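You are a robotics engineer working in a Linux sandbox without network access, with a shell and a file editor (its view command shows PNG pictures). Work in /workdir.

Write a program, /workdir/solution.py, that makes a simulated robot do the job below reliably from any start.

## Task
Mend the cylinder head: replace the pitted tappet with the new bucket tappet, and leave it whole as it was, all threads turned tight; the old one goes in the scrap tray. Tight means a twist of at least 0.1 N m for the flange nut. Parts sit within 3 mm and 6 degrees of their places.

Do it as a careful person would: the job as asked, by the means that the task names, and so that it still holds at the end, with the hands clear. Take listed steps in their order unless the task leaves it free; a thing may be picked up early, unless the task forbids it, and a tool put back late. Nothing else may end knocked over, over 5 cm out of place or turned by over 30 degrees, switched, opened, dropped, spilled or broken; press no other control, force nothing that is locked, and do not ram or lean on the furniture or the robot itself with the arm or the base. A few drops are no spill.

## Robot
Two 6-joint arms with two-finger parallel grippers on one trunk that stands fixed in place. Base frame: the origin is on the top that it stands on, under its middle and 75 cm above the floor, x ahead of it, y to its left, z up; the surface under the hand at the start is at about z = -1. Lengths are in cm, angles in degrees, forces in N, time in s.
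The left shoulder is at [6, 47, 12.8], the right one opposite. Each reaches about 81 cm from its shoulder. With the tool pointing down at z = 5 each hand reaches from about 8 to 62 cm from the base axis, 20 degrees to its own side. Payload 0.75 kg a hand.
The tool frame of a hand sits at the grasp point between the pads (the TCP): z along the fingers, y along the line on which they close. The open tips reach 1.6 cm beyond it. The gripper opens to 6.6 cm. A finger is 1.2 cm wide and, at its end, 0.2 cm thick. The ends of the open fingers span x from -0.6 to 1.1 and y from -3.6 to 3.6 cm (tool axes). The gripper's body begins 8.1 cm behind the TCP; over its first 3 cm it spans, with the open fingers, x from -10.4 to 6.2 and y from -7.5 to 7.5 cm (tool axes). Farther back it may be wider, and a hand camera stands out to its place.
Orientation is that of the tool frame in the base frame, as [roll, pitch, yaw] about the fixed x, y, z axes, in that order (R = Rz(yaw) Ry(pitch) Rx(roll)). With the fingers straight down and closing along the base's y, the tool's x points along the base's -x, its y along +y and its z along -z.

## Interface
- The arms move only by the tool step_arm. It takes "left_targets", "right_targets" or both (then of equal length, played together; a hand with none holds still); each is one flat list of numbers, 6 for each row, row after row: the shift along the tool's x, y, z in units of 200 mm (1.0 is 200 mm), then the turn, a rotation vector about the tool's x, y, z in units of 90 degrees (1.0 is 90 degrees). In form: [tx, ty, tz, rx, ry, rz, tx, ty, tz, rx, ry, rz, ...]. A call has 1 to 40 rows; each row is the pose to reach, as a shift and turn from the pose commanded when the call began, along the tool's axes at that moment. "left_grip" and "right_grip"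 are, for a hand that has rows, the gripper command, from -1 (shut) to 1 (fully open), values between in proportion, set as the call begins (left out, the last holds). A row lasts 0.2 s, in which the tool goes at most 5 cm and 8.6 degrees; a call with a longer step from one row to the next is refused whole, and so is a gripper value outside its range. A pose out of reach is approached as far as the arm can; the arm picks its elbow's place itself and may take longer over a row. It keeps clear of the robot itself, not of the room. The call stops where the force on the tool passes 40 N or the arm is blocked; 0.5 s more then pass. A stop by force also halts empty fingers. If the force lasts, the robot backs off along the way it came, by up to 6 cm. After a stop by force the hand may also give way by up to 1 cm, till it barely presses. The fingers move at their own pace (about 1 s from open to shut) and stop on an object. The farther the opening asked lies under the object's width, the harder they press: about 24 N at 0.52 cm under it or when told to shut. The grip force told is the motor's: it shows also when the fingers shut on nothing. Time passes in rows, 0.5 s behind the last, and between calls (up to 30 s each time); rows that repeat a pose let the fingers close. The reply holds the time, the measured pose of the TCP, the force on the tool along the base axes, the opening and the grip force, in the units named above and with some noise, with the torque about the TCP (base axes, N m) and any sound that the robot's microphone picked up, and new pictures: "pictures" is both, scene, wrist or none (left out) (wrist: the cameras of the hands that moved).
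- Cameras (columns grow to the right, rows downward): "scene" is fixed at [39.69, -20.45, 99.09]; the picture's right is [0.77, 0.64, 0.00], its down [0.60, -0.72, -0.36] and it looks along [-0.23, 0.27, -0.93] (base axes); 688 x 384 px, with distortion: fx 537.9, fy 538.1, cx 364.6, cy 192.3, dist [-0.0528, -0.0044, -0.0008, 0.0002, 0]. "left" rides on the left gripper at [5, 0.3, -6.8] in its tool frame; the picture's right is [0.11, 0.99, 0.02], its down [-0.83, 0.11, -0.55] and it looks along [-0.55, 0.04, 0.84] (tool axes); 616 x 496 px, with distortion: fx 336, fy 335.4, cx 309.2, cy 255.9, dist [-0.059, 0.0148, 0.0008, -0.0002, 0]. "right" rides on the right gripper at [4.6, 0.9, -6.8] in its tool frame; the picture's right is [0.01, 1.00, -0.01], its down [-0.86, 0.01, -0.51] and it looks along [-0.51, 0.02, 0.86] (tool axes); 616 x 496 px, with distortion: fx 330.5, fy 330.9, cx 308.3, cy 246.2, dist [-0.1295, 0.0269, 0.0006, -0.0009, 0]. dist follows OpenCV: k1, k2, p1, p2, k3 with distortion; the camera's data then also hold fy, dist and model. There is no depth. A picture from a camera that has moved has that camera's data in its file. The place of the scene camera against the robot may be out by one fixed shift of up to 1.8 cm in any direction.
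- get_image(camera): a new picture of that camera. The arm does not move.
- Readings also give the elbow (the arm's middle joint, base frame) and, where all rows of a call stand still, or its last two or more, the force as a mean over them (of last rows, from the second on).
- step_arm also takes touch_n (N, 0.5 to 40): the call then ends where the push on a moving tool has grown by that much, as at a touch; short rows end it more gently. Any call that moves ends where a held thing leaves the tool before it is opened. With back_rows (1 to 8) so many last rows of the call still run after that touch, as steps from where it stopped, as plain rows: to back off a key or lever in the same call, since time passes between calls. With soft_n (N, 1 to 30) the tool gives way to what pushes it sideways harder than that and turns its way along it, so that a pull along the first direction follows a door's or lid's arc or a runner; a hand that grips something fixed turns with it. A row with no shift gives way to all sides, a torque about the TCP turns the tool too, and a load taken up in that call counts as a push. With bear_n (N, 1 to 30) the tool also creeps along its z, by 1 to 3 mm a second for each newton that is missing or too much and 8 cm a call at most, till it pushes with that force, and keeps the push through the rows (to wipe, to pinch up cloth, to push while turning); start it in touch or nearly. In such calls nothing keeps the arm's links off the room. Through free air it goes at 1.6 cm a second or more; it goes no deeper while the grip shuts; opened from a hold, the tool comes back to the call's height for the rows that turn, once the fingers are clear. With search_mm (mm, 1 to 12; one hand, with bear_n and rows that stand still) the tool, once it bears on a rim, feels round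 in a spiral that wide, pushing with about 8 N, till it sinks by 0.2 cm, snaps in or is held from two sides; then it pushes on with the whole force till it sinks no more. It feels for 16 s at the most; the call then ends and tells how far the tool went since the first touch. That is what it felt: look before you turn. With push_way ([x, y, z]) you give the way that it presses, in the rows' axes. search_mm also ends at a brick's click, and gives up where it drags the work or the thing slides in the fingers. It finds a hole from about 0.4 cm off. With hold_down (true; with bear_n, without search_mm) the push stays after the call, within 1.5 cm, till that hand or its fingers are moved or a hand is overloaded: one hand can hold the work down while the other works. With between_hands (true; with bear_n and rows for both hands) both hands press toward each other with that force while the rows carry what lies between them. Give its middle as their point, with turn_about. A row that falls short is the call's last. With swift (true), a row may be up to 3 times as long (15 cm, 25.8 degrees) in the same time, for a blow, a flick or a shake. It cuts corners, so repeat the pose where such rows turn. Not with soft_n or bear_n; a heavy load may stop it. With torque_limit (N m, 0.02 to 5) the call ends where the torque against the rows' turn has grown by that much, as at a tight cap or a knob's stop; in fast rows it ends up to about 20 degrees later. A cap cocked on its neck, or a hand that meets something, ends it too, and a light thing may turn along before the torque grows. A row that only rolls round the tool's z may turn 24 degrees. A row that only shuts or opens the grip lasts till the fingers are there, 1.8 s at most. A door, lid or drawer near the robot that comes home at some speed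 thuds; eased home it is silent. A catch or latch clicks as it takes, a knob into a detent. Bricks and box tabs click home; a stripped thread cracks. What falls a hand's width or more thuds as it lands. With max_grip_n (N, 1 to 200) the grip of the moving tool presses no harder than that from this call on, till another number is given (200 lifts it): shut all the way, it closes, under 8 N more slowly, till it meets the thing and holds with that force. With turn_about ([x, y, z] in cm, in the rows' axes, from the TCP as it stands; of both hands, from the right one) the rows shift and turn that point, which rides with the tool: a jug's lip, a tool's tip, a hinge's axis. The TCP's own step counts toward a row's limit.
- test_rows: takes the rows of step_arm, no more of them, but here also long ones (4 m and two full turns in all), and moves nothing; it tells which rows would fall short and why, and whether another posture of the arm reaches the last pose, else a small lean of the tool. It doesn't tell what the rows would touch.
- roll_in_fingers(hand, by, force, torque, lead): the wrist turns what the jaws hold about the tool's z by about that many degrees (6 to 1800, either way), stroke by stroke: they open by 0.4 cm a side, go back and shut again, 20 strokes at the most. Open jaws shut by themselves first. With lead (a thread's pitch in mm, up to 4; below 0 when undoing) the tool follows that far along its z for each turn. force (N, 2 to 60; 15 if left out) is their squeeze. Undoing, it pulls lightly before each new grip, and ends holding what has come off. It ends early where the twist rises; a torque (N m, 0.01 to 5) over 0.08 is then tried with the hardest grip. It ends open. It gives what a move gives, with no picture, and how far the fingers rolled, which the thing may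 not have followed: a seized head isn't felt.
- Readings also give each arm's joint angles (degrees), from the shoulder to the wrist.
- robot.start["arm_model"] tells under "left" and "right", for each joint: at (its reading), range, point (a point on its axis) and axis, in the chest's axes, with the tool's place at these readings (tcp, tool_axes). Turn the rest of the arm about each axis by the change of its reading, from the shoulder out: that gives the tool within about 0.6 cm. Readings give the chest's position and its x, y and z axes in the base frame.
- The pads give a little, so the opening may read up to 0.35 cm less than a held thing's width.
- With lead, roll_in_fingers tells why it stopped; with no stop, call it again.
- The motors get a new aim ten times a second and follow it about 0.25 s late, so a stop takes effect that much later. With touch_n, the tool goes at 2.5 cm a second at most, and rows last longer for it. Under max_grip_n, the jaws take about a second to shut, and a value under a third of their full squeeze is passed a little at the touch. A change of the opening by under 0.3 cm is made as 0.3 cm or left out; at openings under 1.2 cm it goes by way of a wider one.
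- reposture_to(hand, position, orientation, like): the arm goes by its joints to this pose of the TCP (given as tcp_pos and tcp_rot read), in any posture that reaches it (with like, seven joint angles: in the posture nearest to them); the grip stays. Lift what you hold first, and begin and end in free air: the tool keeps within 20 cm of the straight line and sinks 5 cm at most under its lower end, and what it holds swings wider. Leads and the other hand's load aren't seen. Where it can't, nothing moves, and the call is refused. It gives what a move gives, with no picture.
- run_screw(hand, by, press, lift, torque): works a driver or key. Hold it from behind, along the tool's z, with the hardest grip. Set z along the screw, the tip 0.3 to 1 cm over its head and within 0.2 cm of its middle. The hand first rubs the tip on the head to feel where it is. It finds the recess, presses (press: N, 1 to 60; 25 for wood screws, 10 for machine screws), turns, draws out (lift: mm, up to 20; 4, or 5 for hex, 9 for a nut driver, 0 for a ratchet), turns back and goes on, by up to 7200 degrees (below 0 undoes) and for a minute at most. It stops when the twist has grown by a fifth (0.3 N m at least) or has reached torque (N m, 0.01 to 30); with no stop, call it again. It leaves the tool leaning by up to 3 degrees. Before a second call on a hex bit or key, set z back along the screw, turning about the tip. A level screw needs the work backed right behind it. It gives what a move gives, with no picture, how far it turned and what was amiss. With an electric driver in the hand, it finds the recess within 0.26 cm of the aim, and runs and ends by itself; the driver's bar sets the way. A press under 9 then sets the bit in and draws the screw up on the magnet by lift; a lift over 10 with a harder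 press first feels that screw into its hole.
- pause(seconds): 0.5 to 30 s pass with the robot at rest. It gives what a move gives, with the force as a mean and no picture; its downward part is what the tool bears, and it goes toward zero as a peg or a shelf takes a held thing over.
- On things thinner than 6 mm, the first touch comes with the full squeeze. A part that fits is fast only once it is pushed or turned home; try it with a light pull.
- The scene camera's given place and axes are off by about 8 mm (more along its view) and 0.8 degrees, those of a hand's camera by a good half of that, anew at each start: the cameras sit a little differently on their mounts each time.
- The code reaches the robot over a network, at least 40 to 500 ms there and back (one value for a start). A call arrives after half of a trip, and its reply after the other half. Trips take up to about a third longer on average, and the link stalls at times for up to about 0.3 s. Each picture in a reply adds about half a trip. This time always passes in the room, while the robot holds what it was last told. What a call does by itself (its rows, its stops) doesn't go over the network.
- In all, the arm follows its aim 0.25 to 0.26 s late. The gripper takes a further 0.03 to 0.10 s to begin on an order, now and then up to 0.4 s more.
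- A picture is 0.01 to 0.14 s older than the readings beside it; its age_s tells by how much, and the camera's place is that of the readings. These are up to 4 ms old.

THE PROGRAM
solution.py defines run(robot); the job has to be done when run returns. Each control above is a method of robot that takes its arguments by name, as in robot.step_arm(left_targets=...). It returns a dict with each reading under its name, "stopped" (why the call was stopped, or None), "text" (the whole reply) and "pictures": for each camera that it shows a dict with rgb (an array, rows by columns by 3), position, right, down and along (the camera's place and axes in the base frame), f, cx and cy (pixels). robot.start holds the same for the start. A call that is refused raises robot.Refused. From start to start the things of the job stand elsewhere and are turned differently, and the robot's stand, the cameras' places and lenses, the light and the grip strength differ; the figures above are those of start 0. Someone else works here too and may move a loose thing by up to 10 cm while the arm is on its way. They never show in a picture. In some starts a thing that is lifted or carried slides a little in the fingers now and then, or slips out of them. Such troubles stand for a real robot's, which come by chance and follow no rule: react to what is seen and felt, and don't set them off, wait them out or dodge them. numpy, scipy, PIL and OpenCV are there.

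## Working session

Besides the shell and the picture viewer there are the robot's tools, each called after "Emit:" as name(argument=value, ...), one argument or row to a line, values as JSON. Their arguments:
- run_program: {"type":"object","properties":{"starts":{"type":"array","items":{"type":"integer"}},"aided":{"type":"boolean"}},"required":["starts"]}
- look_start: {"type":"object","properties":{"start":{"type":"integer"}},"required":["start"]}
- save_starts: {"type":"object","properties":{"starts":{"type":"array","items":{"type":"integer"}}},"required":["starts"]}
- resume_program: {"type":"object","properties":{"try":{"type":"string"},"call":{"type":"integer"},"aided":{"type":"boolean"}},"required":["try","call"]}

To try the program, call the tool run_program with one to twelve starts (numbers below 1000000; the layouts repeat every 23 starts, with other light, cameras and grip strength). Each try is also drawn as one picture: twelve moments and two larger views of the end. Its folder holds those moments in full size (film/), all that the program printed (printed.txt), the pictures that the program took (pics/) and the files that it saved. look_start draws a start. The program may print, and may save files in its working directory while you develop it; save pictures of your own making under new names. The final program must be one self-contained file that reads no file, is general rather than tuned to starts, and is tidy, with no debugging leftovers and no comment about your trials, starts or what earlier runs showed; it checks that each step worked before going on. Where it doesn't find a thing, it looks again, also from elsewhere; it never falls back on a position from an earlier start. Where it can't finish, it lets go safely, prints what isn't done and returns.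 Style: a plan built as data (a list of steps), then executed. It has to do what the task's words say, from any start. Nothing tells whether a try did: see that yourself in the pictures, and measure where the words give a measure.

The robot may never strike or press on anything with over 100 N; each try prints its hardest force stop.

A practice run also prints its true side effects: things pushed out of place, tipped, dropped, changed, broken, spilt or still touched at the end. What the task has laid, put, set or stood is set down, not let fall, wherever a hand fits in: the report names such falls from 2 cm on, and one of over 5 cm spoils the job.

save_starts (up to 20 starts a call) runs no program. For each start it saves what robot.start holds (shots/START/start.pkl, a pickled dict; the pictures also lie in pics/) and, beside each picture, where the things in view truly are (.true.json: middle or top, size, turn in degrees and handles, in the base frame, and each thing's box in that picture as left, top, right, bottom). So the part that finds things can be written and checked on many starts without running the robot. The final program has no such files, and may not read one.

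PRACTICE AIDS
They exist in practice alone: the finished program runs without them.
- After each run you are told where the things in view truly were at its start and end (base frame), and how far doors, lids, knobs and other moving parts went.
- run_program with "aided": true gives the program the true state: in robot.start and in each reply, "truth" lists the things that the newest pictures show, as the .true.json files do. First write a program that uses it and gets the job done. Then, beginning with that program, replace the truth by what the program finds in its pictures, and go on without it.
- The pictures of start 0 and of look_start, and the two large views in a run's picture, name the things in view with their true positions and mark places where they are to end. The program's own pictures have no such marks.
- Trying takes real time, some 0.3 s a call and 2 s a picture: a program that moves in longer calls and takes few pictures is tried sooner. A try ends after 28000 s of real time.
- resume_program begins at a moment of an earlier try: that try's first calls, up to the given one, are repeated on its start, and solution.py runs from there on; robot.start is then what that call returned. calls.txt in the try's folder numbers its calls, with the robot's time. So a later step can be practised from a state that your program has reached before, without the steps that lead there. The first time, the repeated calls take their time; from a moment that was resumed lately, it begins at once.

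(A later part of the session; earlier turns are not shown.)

View /workdir/view/a.png

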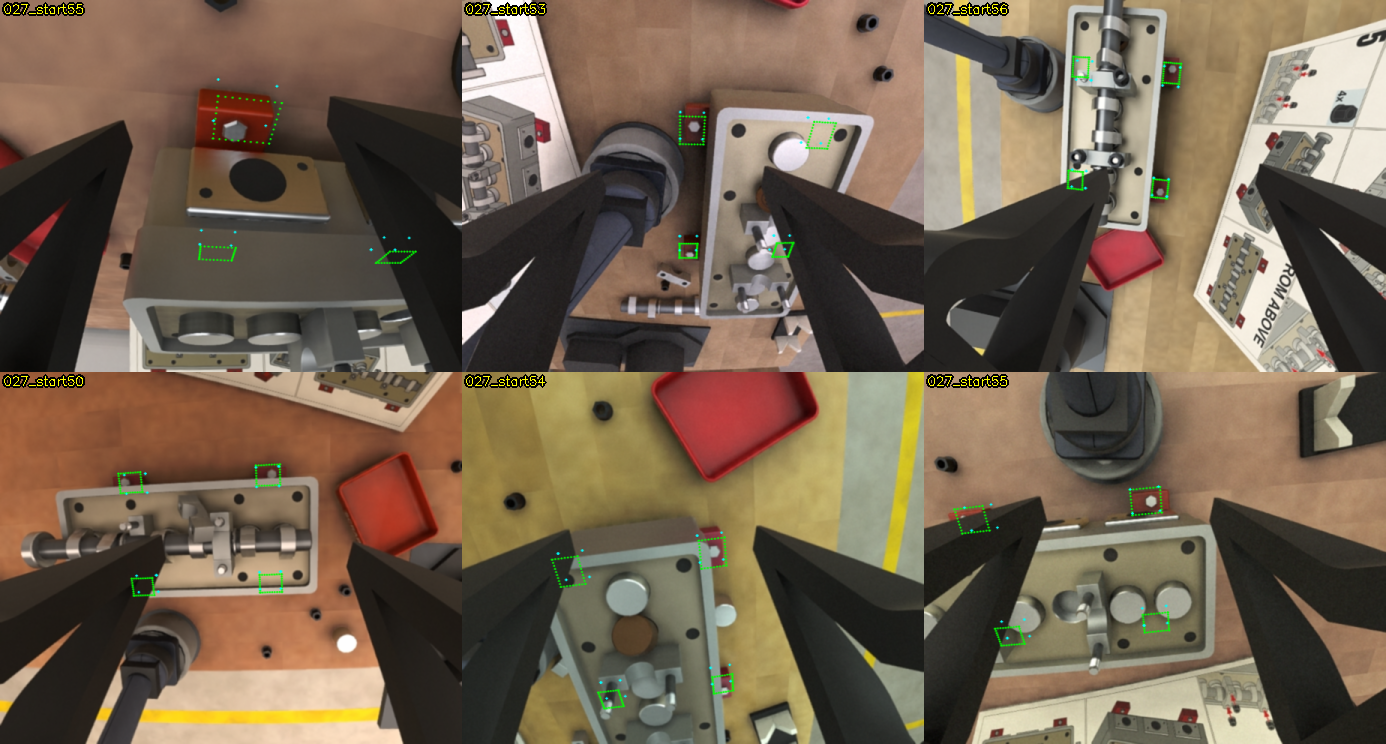

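```bash
cd /workdir && wc -l src/* && ls dev
```

```text
   152 src/10_geometry.py
   127 src/20_view.py
   252 src/30_arm.py
   136 src/40_head.py
   263 src/45_shapes.py
   176 src/50_bench.py
   186 src/60_job.py
   407 src/70_hands.py
   370 src/80_steps.py
  2069 total
__pycache__
ba0.py
bore.py
build.sh
cal0.py
cal1.py
core.py
data.py
draw.py
drops.py
e1.py
ed.py
ends.py
exp1.py
exp10.py
exp11.py
exp12.py
exp13.py
exp2.py
exp3.py
exp4.py
exp5.py
exp6.py
exp7.py
exp8.py
exp9.py
face.py
feet.py
final.py
final_out.py
geo0.py
harness.py
he2.py
he3.py
holdeval.py
holdset.py
kin0.py
kin1.py
kin2.py
kin3.py
kin4.py
lib.py
lifts.py
lifts2.py
maps.py
mont.py
multi.py
raw.sh
seatset.py
shaft.py
show.py
slides.py
sum.sh
survey.py
t1.py
t10.py
t11.py
t12.py
t2.py
t3.py
t4.py
t5.py
t6.py
t7.py
t8.py
t9.py
tops.py
tr.sh
turns.py
verd.py
views.pkl
vis.py
```

```bash
cd /workdir && cat src/10_geometry.py src/20_view.py src/30_arm.py
```

```text
"""Replace the pitted tappet of a cylinder head.

The holes in the head's deck and the fingertips, both seen by the hand cameras, tell where the hands truly are.
Lengths are in cm, angles in degrees unless they are joint vectors (radians), poses are 4 x 4 matrices.
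"""
from contextlib import suppress
from dataclasses import dataclass
from functools import partial
from itertools import combinations, permutations, product

import cv2
import numpy as np
from numpy.linalg import inv, norm
from scipy import ndimage
from scipy.spatial.transform import Rotation


class Trouble(Exception):
    """A step did not have the effect it should have."""


MISHAPS = (Trouble, ArithmeticError, LookupError, ValueError, cv2.error)
FITTED, UNSEATED, HELD, LOOSE, LOST = "fitted", "unseated", "held", "loose", "lost"


# ---------------------------------------------------------------------------------------------------- geometry

UP = np.array([0.0, 0.0, 1.0])
FLAT = np.array([1.0, 1.0, 0.0])


def rotation(vector):
    return cv2.Rodrigues(np.asarray(vector, float))[0]


def rotation_vector(matrix):
    return Rotation.from_matrix(matrix).as_rotvec()


def turn(axis, degrees):
    return rotation(np.eye(3)["xyz".index(axis)] * np.radians(degrees))


def frame(position=(0, 0, 0), axes=np.eye(3)):
    pose = np.eye(4)
    pose[:3, :3], pose[:3, 3] = axes, position
    return pose


def nudge(values):
    """The pose made of a shift and a rotation vector in degrees."""
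    return frame(values[:3], rotation(np.radians(values[3:])))


def shifted(pose, shift):
    return frame(pose[:3, 3] + shift, pose[:3, :3])


def down(yaw=0.0, lean=0.0):
    """Tool axes with the fingers down; a positive lean brings the camera over the fingertips."""
    return turn("z", yaw) @ np.diag([-1.0, 1.0, -1.0]) @ turn("y", lean)


def carry(pose, points):
    return np.asarray(points, float) @ pose[:3, :3].T + pose[:3, 3]


def carry_each(poses, points):
    return np.einsum("nij,kj->nki", poses[:, :3, :3], points) + poses[:, None, :3, 3]


def unit(vectors):
    return vectors / (norm(vectors, axis=-1, keepdims=True) + 1e-12)


def wrap(degrees, period=360.0):
    return (degrees + period / 2) % period - period / 2


def bearing(vector):
    return np.degrees(np.arctan2(vector[1], vector[0]))


def yaw_of(pose):
    return wrap(bearing(pose[:3, 1]) - 90)


def between(a, b):
    """The angle between unit vectors."""
    return np.degrees(np.arccos(np.clip((a * b).sum(axis=-1), -1, 1)))


def tilt_of(pose):
    return between(pose[..., :3, 2], UP)


def fallen(pose):
    return tilt_of(pose) > 45


def askew(a, b):
    return np.degrees(norm(rotation_vector(a[:3, :3] @ b[:3, :3].T)))


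def straight(start, goal, pace=3.0):
    """Poses in even steps on the straight way to a goal."""
    shift, twist = goal[:3, 3] - start[:3, 3], rotation_vector(goal[:3, :3] @ start[:3, :3].T)
    count = int(max(norm(shift) / pace, askew(start, goal) / 6)) + 1
    return [frame(start[:3, 3] + part * shift, rotation(part * twist) @ start[:3, :3])
            for part in np.linspace(0, 1, count + 1)[1:]]


def circle(count):
    angles = np.arange(count) * 2 * np.pi / count
    return np.c_[np.cos(angles), np.sin(angles), np.zeros(count)]


def grid(*ranges):
    return np.stack(np.meshgrid(*ranges, indexing="ij"), axis=-1).astype(float)


def block_distance(points, block):
    beyond = np.abs(points[..., :2] - block[:2]) - block[2:4]
    aside = norm(np.maximum(beyond, 0), axis=-1) + np.minimum(beyond.max(axis=-1), 0) - block[4]
    above = points[..., 2] - block[5]
    return np.hypot(np.maximum(aside, 0), np.maximum(above, 0)) + np.minimum(np.maximum(aside, above), 0)


def rod_distance(points, start, end, radius):
    way = np.subtract(end, start)
    part = np.clip((points - start) @ way / (way @ way), 0, 1)
    return norm(points - start - part[..., None] * way, axis=-1) - radius


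def adjust(residuals, spread, start=None, rounds=6):
    """Robust Gauss-Newton fit. Residuals are in units of their noise; each value has a zero-mean prior."""
    spread = np.asarray(spread, float)
    values = np.zeros(len(spread)) if start is None else np.array(start, float)
    for _ in range(rounds):
        errors = residuals(values)
        slopes = np.array([(residuals(values + step) - errors) / 1e-4 for step in 1e-4 * np.eye(len(values))])
        weight = np.ones(len(errors))
        for _ in range(8):
            normal = (slopes * weight) @ slopes.T + np.diag(spread ** -2)
            change = -np.linalg.solve(normal, slopes @ (weight * errors) + values / spread ** 2)
            weight = 1 / (1 + ((errors + change @ slopes) / 2) ** 2)
        values = values + change
        if np.abs(change).max() < 2e-3:
            break
    return values


# ---------------------------------------------------------------------------------------------------- pictures

class View:
    """A picture with the pose of its camera."""

    def __init__(self, picture):
        self.colour = cv2.GaussianBlur(picture["rgb"].astype(np.float32), (0, 0), 0.7)
        self.grey = self.colour.mean(axis=2)
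        self.focal = np.array([picture["f"], picture.get("fy", picture["f"])])
        self.centre = np.array([picture["cx"], picture["cy"]])
        self.lens = np.array(picture.get("dist", np.zeros(5)), float)
        axes = Rotation.from_matrix(np.c_[picture["right"], picture["down"], picture["along"]]).as_matrix()
        self.pose = frame(picture["position"], axes)
        self.covered = np.zeros(self.grey.shape, np.uint8)
        self.arm = self.joints = self.tool = self.opening = self.head = None

    def project(self, points, pose=None):
        pose = self.pose if pose is None else pose
        local = (np.asarray(points, float) - pose[:3, 3]) @ pose[:3, :3]
        x, y = np.moveaxis(local[..., :2] / np.maximum(local[..., 2:], 0.01), -1, 0)
        r2 = np.minimum(x * x + y * y, 2.5)
        k1, k2, p1, p2, k3 = self.lens
        gain = 1 + r2 * (k1 + r2 * (k2 + r2 * k3)) + 2 * p1 * y + 2 * p2 * x
        bent = np.stack([x * gain + p2 * r2, y * gain + p1 * r2], axis=-1)
        return np.where((r2 < 2.5)[..., None], bent * self.focal + self.centre, -999.0)

    def rays(self, pixels):
        pixels = np.asarray(pixels, float)
        matrix = np.array([[self.focal[0], 0, self.centre[0]], [0, self.focal[1], self.centre[1]], [0, 0, 1]])
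        flat = cv2.undistortPointsIter(pixels.reshape(-1, 1, 2), matrix, self.lens, None, None,
                                       (cv2.TERM_CRITERIA_COUNT, 20, 0))[:, 0]
        return (np.c_[flat, np.ones(len(flat))] @ self.pose[:3, :3].T).reshape(pixels.shape[:-1] + (3,))

    def on_level(self, pixels, height):
        rays = self.rays(pixels)
        return self.pose[:3, 3] + rays * (height - self.pose[2, 3]) / np.minimum(rays[..., 2:], -1e-3)

    def holds(self, pixels, margin=2):
        return ((pixels >= margin) & (pixels <= np.array(self.grey.shape[::-1]) - 1 - margin)).all(axis=-1)

    def sample(self, pixels, image=None):
        image = self.grey if image is None else image
        flat = np.asarray(pixels, np.float32).reshape(-1, 2)
        sheet = np.resize(flat, (len(flat) // 1024 + 1, 1024, 2))
        values = cv2.remap(image, sheet, None, cv2.INTER_LINEAR, borderMode=cv2.BORDER_REPLICATE)
        return values.reshape(-1, *image.shape[2:])[:len(flat)].reshape(pixels.shape[:-1] + image.shape[2:])

    def outline(self, points, tangents, pose=None):
        """Pixels of edge points and their normals, which point outward for an outline that runs anticlockwise."""
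        pixels = self.project(points, pose)
        along = unit(self.project(points + 0.01 * tangents, pose) - pixels)
        return pixels, along[..., ::-1] * [-1, 1]

    def edges(self, pixels, normals, reach, sign=0):
        """The strongest edge along each normal (sign 1: lighter outside, 0: any change of colour), and its strength."""
        steps = np.arange(-reach - 1, reach + 1.01, 0.5)
        lines = pixels[:, None] + steps[:, None] * normals[:, None]
        along = normals[:, None, ::-1] * [1, -1]
        profile = self.sample(np.array([lines - along, lines, lines + along]), self.colour).mean(axis=0)
        slope = profile[:, 2:] - profile[:, :-2]
        slope = sign * slope.mean(axis=2) if sign else np.sqrt((slope ** 2).mean(axis=2))
        best = slope[:, 1:-1].argmax(axis=1) + 1
        before, peak, after = (slope[np.arange(len(best)), best + k] for k in (-1, 0, 1))
        bend = np.minimum(before - 2 * peak + after, -1e-6)
        offset = steps[best + 1] + np.clip(0.25 * (before - after) / bend, -0.5, 0.5)
        return pixels + offset[:, None] * normals, np.where((peak >= before) & (peak >= after), peak, 0.0)

    def edge_maps(self, slack):
        """For each of 12 directions, how clearly an edge with that normal passes within slack pixels."""
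        light = np.log(self.colour + 25)
        slopes = cv2.Sobel(light, -1, 1, 0) + 1j * cv2.Sobel(light, -1, 0, 1)
        squared = (slopes ** 2).mean(axis=2)
        power, angle = np.abs(squared), np.angle(squared)
        clarity = power / (0.05 + 0.7 * power + 0.3 * cv2.dilate(power, np.ones((3, 3))))
        spread = cv2.getStructuringElement(cv2.MORPH_ELLIPSE, (2 * slack + 1,) * 2)
        return np.array([cv2.dilate(clarity * np.maximum(0, 3 * np.cos(angle - k * np.pi / 6) - 2), spread)
                         for k in range(12)])

    def cover(self, points):
        """Leave out the pixels within the outline of some points."""
        pixels = self.project(points)
        pixels = pixels[pixels[:, 0] > -999].astype(np.int32)
        if len(pixels):
            cv2.fillConvexPoly(self.covered, cv2.convexHull(pixels), 255)

    def shows(self, pixels):
        """Whether pixels lie in the picture and clear of the hand."""
        return self.holds(pixels) & (self.sample(pixels, self.covered) == 0)


def dark_discs(view, height, radius):
    """Pixels of the centres of all whole dark discs of about that radius on a level."""
    ground = cv2.morphologyEx(view.grey, cv2.MORPH_CLOSE, np.ones((61, 61), np.uint8))
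    dark = (view.grey < 0.55 * ground).astype(np.uint8)
    ring, found = circle(24), []
    for contour in cv2.findContours(dark, cv2.RETR_LIST, cv2.CHAIN_APPROX_NONE)[0]:
        if not 12 <= len(contour) <= 250:
            continue
        rim = view.on_level(contour[:, 0], height)
        centre = (rim.max(axis=0) + rim.min(axis=0)) / 2
        spokes = norm(rim - centre, axis=1)
        size = spokes.mean()
        if not 0.6 * radius < size < 1.3 * radius or spokes.std() > 0.2 * radius:
            continue
        for reach in (3, 2):
            pixels, normals = view.outline(centre + size * ring, np.cross(UP, ring))
            spokes = norm(view.on_level(view.edges(pixels, normals, reach, 1)[0], height) - centre, axis=1)
            fit = np.linalg.lstsq(ring + UP, spokes, rcond=None)[0]
            centre, size = centre + fit * [1, 1, 0], fit[2]
        rough = np.abs(spokes - (ring + UP) @ fit).max() / size
        inside = view.sample(view.project(centre + 0.45 * size * ring)).max()
        outside = np.percentile(view.sample(view.project(centre + 1.4 * size * ring)), 30)
        if view.holds(pixels).all() and rough < 0.09 and abs(size / radius - 1) < 0.2 and inside < 0.6 * outside:
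            found.append(view.project(centre))
    return np.array(found).reshape(-1, 2)


def polyline(corners, spacing, trim=0.12):
    """Points and tangents along straight edges, kept off the corners."""
    points, tangents = [], []
    for a, b in zip(corners[:-1], corners[1:]):
        parts = np.linspace(trim, 1 - trim, max(3, round(norm(b - a) / spacing)))
        points.append(a + parts[:, None] * (b - a))
        tangents.append(np.tile(unit(b - a), (len(parts), 1)))
    return np.vstack(points), np.vstack(tangents)


# ---------------------------------------------------------------------------------------------------- arms

OPEN = 6.6
TIP = 1.6
PAD = np.array([0.3, 0.0, TIP - 0.45])
# Outline of a fingertip as its camera sees it, in tool axes with y counted from the gripping face.
FINGER = np.array([[1.16, 0.88, 0], [0.845, 0.166, TIP], [0.845, 0, TIP], [-0.152, 0, TIP], [-0.717, 0.15, 0]])


def pad_at(point, yaw, lean):
    """The pose of the tool that has a point between the ends of its pads."""
    return frame(point, down(yaw, lean)) @ frame(-PAD)


def finger_edges(opening):
    parts = polyline(FINGER[:2], 0.16), polyline(FINGER[2:], 0.16)
    points = np.vstack([part[0] for part in parts]) + [0, opening / 2, 0]
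    tangents = np.vstack([part[1] for part in parts])
    return np.r_[points, points * [1, -1, 1]], np.r_[tangents, tangents * [-1, 1, -1]]


def finger_mask(view, eye):
    """The pixels that the fingers cover."""
    back = np.linspace(0, 3.4, 18)[:, None]
    outline = np.r_[FINGER[1] + back[::-1] * (FINGER[0] - FINGER[1]), FINGER[2:3],
                    FINGER[3] + back * (FINGER[4] - FINGER[3])] + [0, view.opening / 2, 0]
    mask = np.zeros(view.grey.shape, np.uint8)
    for side in (-1, 1):
        pixels = view.project(outline * [1, side, 1], eye)
        pixels = pixels[pixels[:, 0] > -999]
        beyond = [pixels[-1] + [0, 900], pixels[0] + [900 * side, 900], pixels[0] + [900 * side, 0]]
        cv2.fillPoly(mask, [np.r_[pixels, beyond].astype(np.int32)], 255)
    return cv2.dilate(mask, np.ones((5, 5)))


class Chain:
    """The kinematics of one arm."""
    USED = [0, 1, 3, 4, 5, 6]

    def __init__(self, model, chest):
        self.zero = np.radians(np.array(model["at"])[self.USED])
        self.limits = np.radians(np.array(model["range"])[self.USED])
        self.points = np.array(model["point"])[self.USED] + chest
        self.axes = unit(np.array(model["axis"])[self.USED])
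        self.tool = frame(model["tcp"] + chest, Rotation.from_matrix(np.array(model["tool_axes"]).T).as_matrix())

    def links(self, joints):
        poses = [np.eye(4)]
        for axis, point, angle in zip(self.axes, self.points, joints - self.zero):
            axes = rotation(axis * angle)
            poses.append(poses[-1] @ frame(point - axes @ point, axes))
        return poses[1:]

    def pose(self, joints):
        return self.links(joints)[-1] @ self.tool

    def solve(self, goal, joints, still=()):
        """Joints for a pose; with some joints kept still, the position goes before the orientation."""
        joints = joints.copy()
        weight = np.repeat([1.0, 2.0 if still else 20.0], 3)
        free = [j for j in range(6) if j not in still]
        for _ in range(40):
            links = self.links(joints)
            pose = links[-1] @ self.tool
            axes = np.array([link[:3, :3] @ axis for link, axis in zip(links, self.axes)])
            levers = pose[:3, 3] - np.array([carry(link, point) for link, point in zip(links, self.points)])
            slopes = (np.c_[np.cross(axes, levers), axes] * weight)[free]
            error = np.r_[goal[:3, 3] - pose[:3, 3], rotation_vector(goal[:3, :3] @ pose[:3, :3].T)] * weight
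            step = np.linalg.solve(slopes @ slopes.T + 0.01 * np.eye(len(free)), slopes @ error)
            joints[free] += step * min(1.0, 0.3 / (np.abs(step).max() + 1e-12))
            if np.abs(step).max() < 1e-5:
                break
        return joints

    def strain(self, poses):
        """How near poses bring the arm to its limits: 0 at ease, 1 at a limit."""
        shoulder, elbow, wrist = self.points[[1, 2, 4]]
        fingers, closing = poses[:, :3, 2], poses[:, :3, 1]
        reach = poses[:, :3, 3] - norm(self.tool[:3, 3] - wrist) * fingers - shoulder
        stretch = norm(reach, axis=1) / (norm(elbow - shoulder) + norm(wrist - elbow))
        slope = np.arcsin(unit(reach)[:, 2:]) - np.arccos(np.minimum(stretch, 1))[:, None]
        forearm = np.cos(slope) * unit(reach * FLAT) + np.sin(slope) * UP
        hinge = unit(np.cross(forearm, fingers))
        bend, roll = between(forearm, fingers), between(hinge, closing)
        twist = between(hinge, unit(np.cross(UP, reach)))
        body = carry_each(poses, grid([-4.3, 4.3], [-7.5, 0, 7.5], [-7]).reshape(-1, 3))
        gap = rod_distance(body, shoulder * FLAT, shoulder - 2 * UP, 9.0).min(axis=1)
        return np.max([0 * bend, (stretch - 0.88) / 0.105, (bend - 105) / 19, (35 - bend) / 25, (roll - 140) / 30,
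                       (twist - 50) / 70, (22 - norm(reach * FLAT, axis=1)) / 10, 1 - gap / 2.5], axis=0) ** 4


class Arm:
    """One arm, moved by its true pose: the readings corrected by joint offsets and by the newest look."""
    SHOULDER = 1
    LEAST_MOVE = np.radians([0.03, 0.05, 0.05, 0.08, 0.06, 0.3])

    def __init__(self, robot, side):
        self.robot, self.side = robot, side
        self.chain = Chain(robot.start["arm_model"][side], np.array(robot.start["chest position"]))
        self.base = self.chain.points[self.SHOULDER]
        self.sign = np.sign(self.base[1])
        self.play = np.radians([0.14, 1.05, 0.42, 0.15, 0.2, 0.17])
        self.wound = np.zeros(6)
        self.bias, self.fix = np.zeros(6), np.eye(4)
        self.eye = self.told_eye = self.view = None
        self.load = self.in_hand = self.held_width = None
        self.take(robot.start)

    @property
    def pose(self):
        return self.fix @ self.chain.pose(self.joints + self.bias)

    @property
    def position(self):
        return self.pose[:3, 3]

    @property
    def yaw(self):
        return yaw_of(self.pose)

    @property
    def push(self):
        return self.reading("contact_force")[2]

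    @property
    def keeps_aim(self):
        return "commanded pose is now the measured" not in self.reply["text"]

    def reading(self, name):
        return np.array(self.reply[f"{self.side}_{name}"])

    def take(self, reply):
        self.reply = reply
        read = frame(self.reading("tcp_pos"), Rotation.from_euler("xyz", self.reading("tcp_rot"), True).as_matrix())
        self.joints = self.chain.solve(read, np.radians(self.reading("joint angles")[Chain.USED]))
        self.opening = float(self.reading("opening"))
        self.view = View(reply["pictures"][self.side]) if self.side in (reply.get("pictures") or {}) else None
        if self.view:
            if self.eye is None:
                self.eye = self.told_eye = inv(read) @ self.view.pose
            self.view.arm, self.view.joints, self.view.opening = self, self.joints, self.opening
            self.place_view(self.view, self.fix)
        if self.load:
            self.load.pose = self.pose @ self.in_hand
            if self.opening < self.held_width - 0.7:
                part, self.load = self.load, None
                part.state = LOST
                raise Trouble(f"the {part.name} slipped out of the fingers")
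        return reply

    def place_view(self, view, fix=np.eye(4)):
        view.tool = fix @ self.chain.pose(view.joints + self.bias)
        view.pose, view.covered = view.tool @ self.eye, finger_mask(view, self.eye)

    def joints_for(self, goal, near=None, still=()):
        near = self.joints if near is None else near
        return self.chain.solve(inv(self.fix) @ goal, near + self.bias, still) - self.bias

    def send(self, steps, grip=None, look=False, **options):
        rows = [np.r_[step[:3, 3] / 20, np.degrees(rotation_vector(step[:3, :3])) / 90] for step in steps]
        options[f"{self.side}_targets"] = [round(float(value), 6) for value in np.ravel(rows)]
        if grip is not None:
            options[f"{self.side}_grip"] = float(np.clip(2 * grip / OPEN - 1, -1, 1))
        if look:
            options["pictures"] = "wrist"
        try:
            return self.take(self.robot.step_arm(**options))
        except self.robot.Refused as refusal:
            raise Trouble(f"a move of the {self.side} arm was refused ({refusal})") from refusal

    def stay(self, rows=1, **options):
        before = self.joints
        reply = self.send([np.eye(4)] * rows, **options)
        self.wound = (self.wound + before - self.joints) * self.keeps_aim
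        return reply

    def follow(self, poses, still=(), pressing=False, **options):
        """Go through poses, a row for each, leading each joint by the play that its friction leaves."""
        while len(poses) > 38:
            reply, poses = self.follow(poses[:30], grip=options.get("grip")), poses[30:]
            if reply["stopped"]:
                return reply
        first, count = self.joints, len(poses)
        joints, wound, aims = first, self.wound, []
        for pose in poses:
            change = self.joints_for(pose, joints, still) - joints
            moving = np.abs(change) * count > self.LEAST_MOVE
            wound = np.where(moving, np.sign(change) * self.play, np.clip(wound, -self.play / 2, self.play / 2))
            if count > 1 and not aims:
                aims.append(self.chain.pose(joints + wound))
            joints = joints + change
            aims.append(self.chain.pose(joints + wound))
        reply = self.send(inv(self.chain.pose(first + self.wound)) @ np.array(aims + aims[-1:]), **options)
        left = joints + wound - self.joints
        moved = moving & ((np.abs(self.joints - first) > np.radians(0.1)) | (count > 3))
        if not self.keeps_aim:
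            self.wound = np.zeros(6)
        elif pressing and not reply["stopped"]:
            self.wound = left
        else:
            if count <= 2 and not reply["stopped"]:
                reversed_now = moved & (np.sign(wound) * self.wound < -0.2 * self.play)
                learnt = np.clip(left * np.sign(wound), 0.3 * self.play, 1.7 * self.play + 0.002)
                self.play = np.where(reversed_now, 0.85 * self.play + 0.15 * learnt, self.play)
            self.wound = np.where(moved, np.sign(wound) * self.play, np.clip(left, -self.play, self.play))
        return reply

    def move(self, goal, pace=3.0, **options):
        """Go straight to a pose; the shoulder, which has the most play, takes no part in a slight move."""
        slight = (abs(self.joints_for(goal) - self.joints)[self.SHOULDER] < np.radians(0.45)
                  and norm(goal[:3, 3] - self.position) < 5)
        return self.follow(straight(self.pose, goal, pace), (self.SHOULDER,) if slight else (), **options)

    def arc(self, start, goal, height, pull):
        """Poses on a way round the shoulder that keeps over a height and never overwinds the wrist."""
        ends = []
        for pose in (start, goal):
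            reach = (pose[:3, 3] - self.base) * FLAT
            heading = wrap(bearing(reach) + 45 * self.sign) - 45 * self.sign
            axes = turn("z", -heading) @ pose[:3, :3]
            tilt = np.degrees(rotation_vector(axes @ down(yaw_of(axes)).T))
            ends.append(np.r_[heading, yaw_of(axes), norm(reach), max(pose[2, 3], height), tilt])
        change = ends[1] - ends[0]
        length = norm([np.radians(change[0]) * max(end[2] for end in ends), abs(change[2]) + 3 * pull, change[3]])
        poses = []
        for part in np.linspace(0, 1, int(max(length / 3, (abs(change[:2].sum()) + norm(change[4:])) / 6)) + 2):
            heading, yaw, radius, level, *tilt = ends[0] + part * change
            poses.append(frame(self.base * FLAT, turn("z", heading))
                         @ frame([radius - pull * np.sin(np.pi * part), 0, level], rotation(np.radians(tilt)) @ down(yaw)))
        return poses

    def spin(self, degrees, rise=0.0, pace=23.9, **options):
        """Set the grip, then roll about the tool's axis, anticlockwise as seen from above."""
        parts = np.linspace(0, 1, int(np.ceil(abs(degrees) / pace)) + 1)
        steps = [frame([0, 0, -rise * part], turn("z", -degrees * part)) for part in parts]
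        aim = self.chain.pose(self.joints + self.wound) @ steps[-1]
        reply = self.send(steps, **options)
        self.wound = np.clip(self.chain.solve(aim, self.joints) - self.joints, -self.play, self.play) * self.keeps_aim
        return reply

    def settle(self, goal, within=0.06, height=0.2, tries=6):
        """Repeat a short move until the tool rests close enough to the goal, or on something above it."""
        for _ in range(tries):
            miss = goal[:3, 3] - self.position
            if miss[2] < 0 and self.push > 24:
                self.move(shifted(self.pose, 0.1 * UP))
                break
            if norm(miss[:2]) < within and abs(miss[2]) < height and askew(goal, self.pose) < 0.6 + 10 * within:
                break
            self.move(goal)
```

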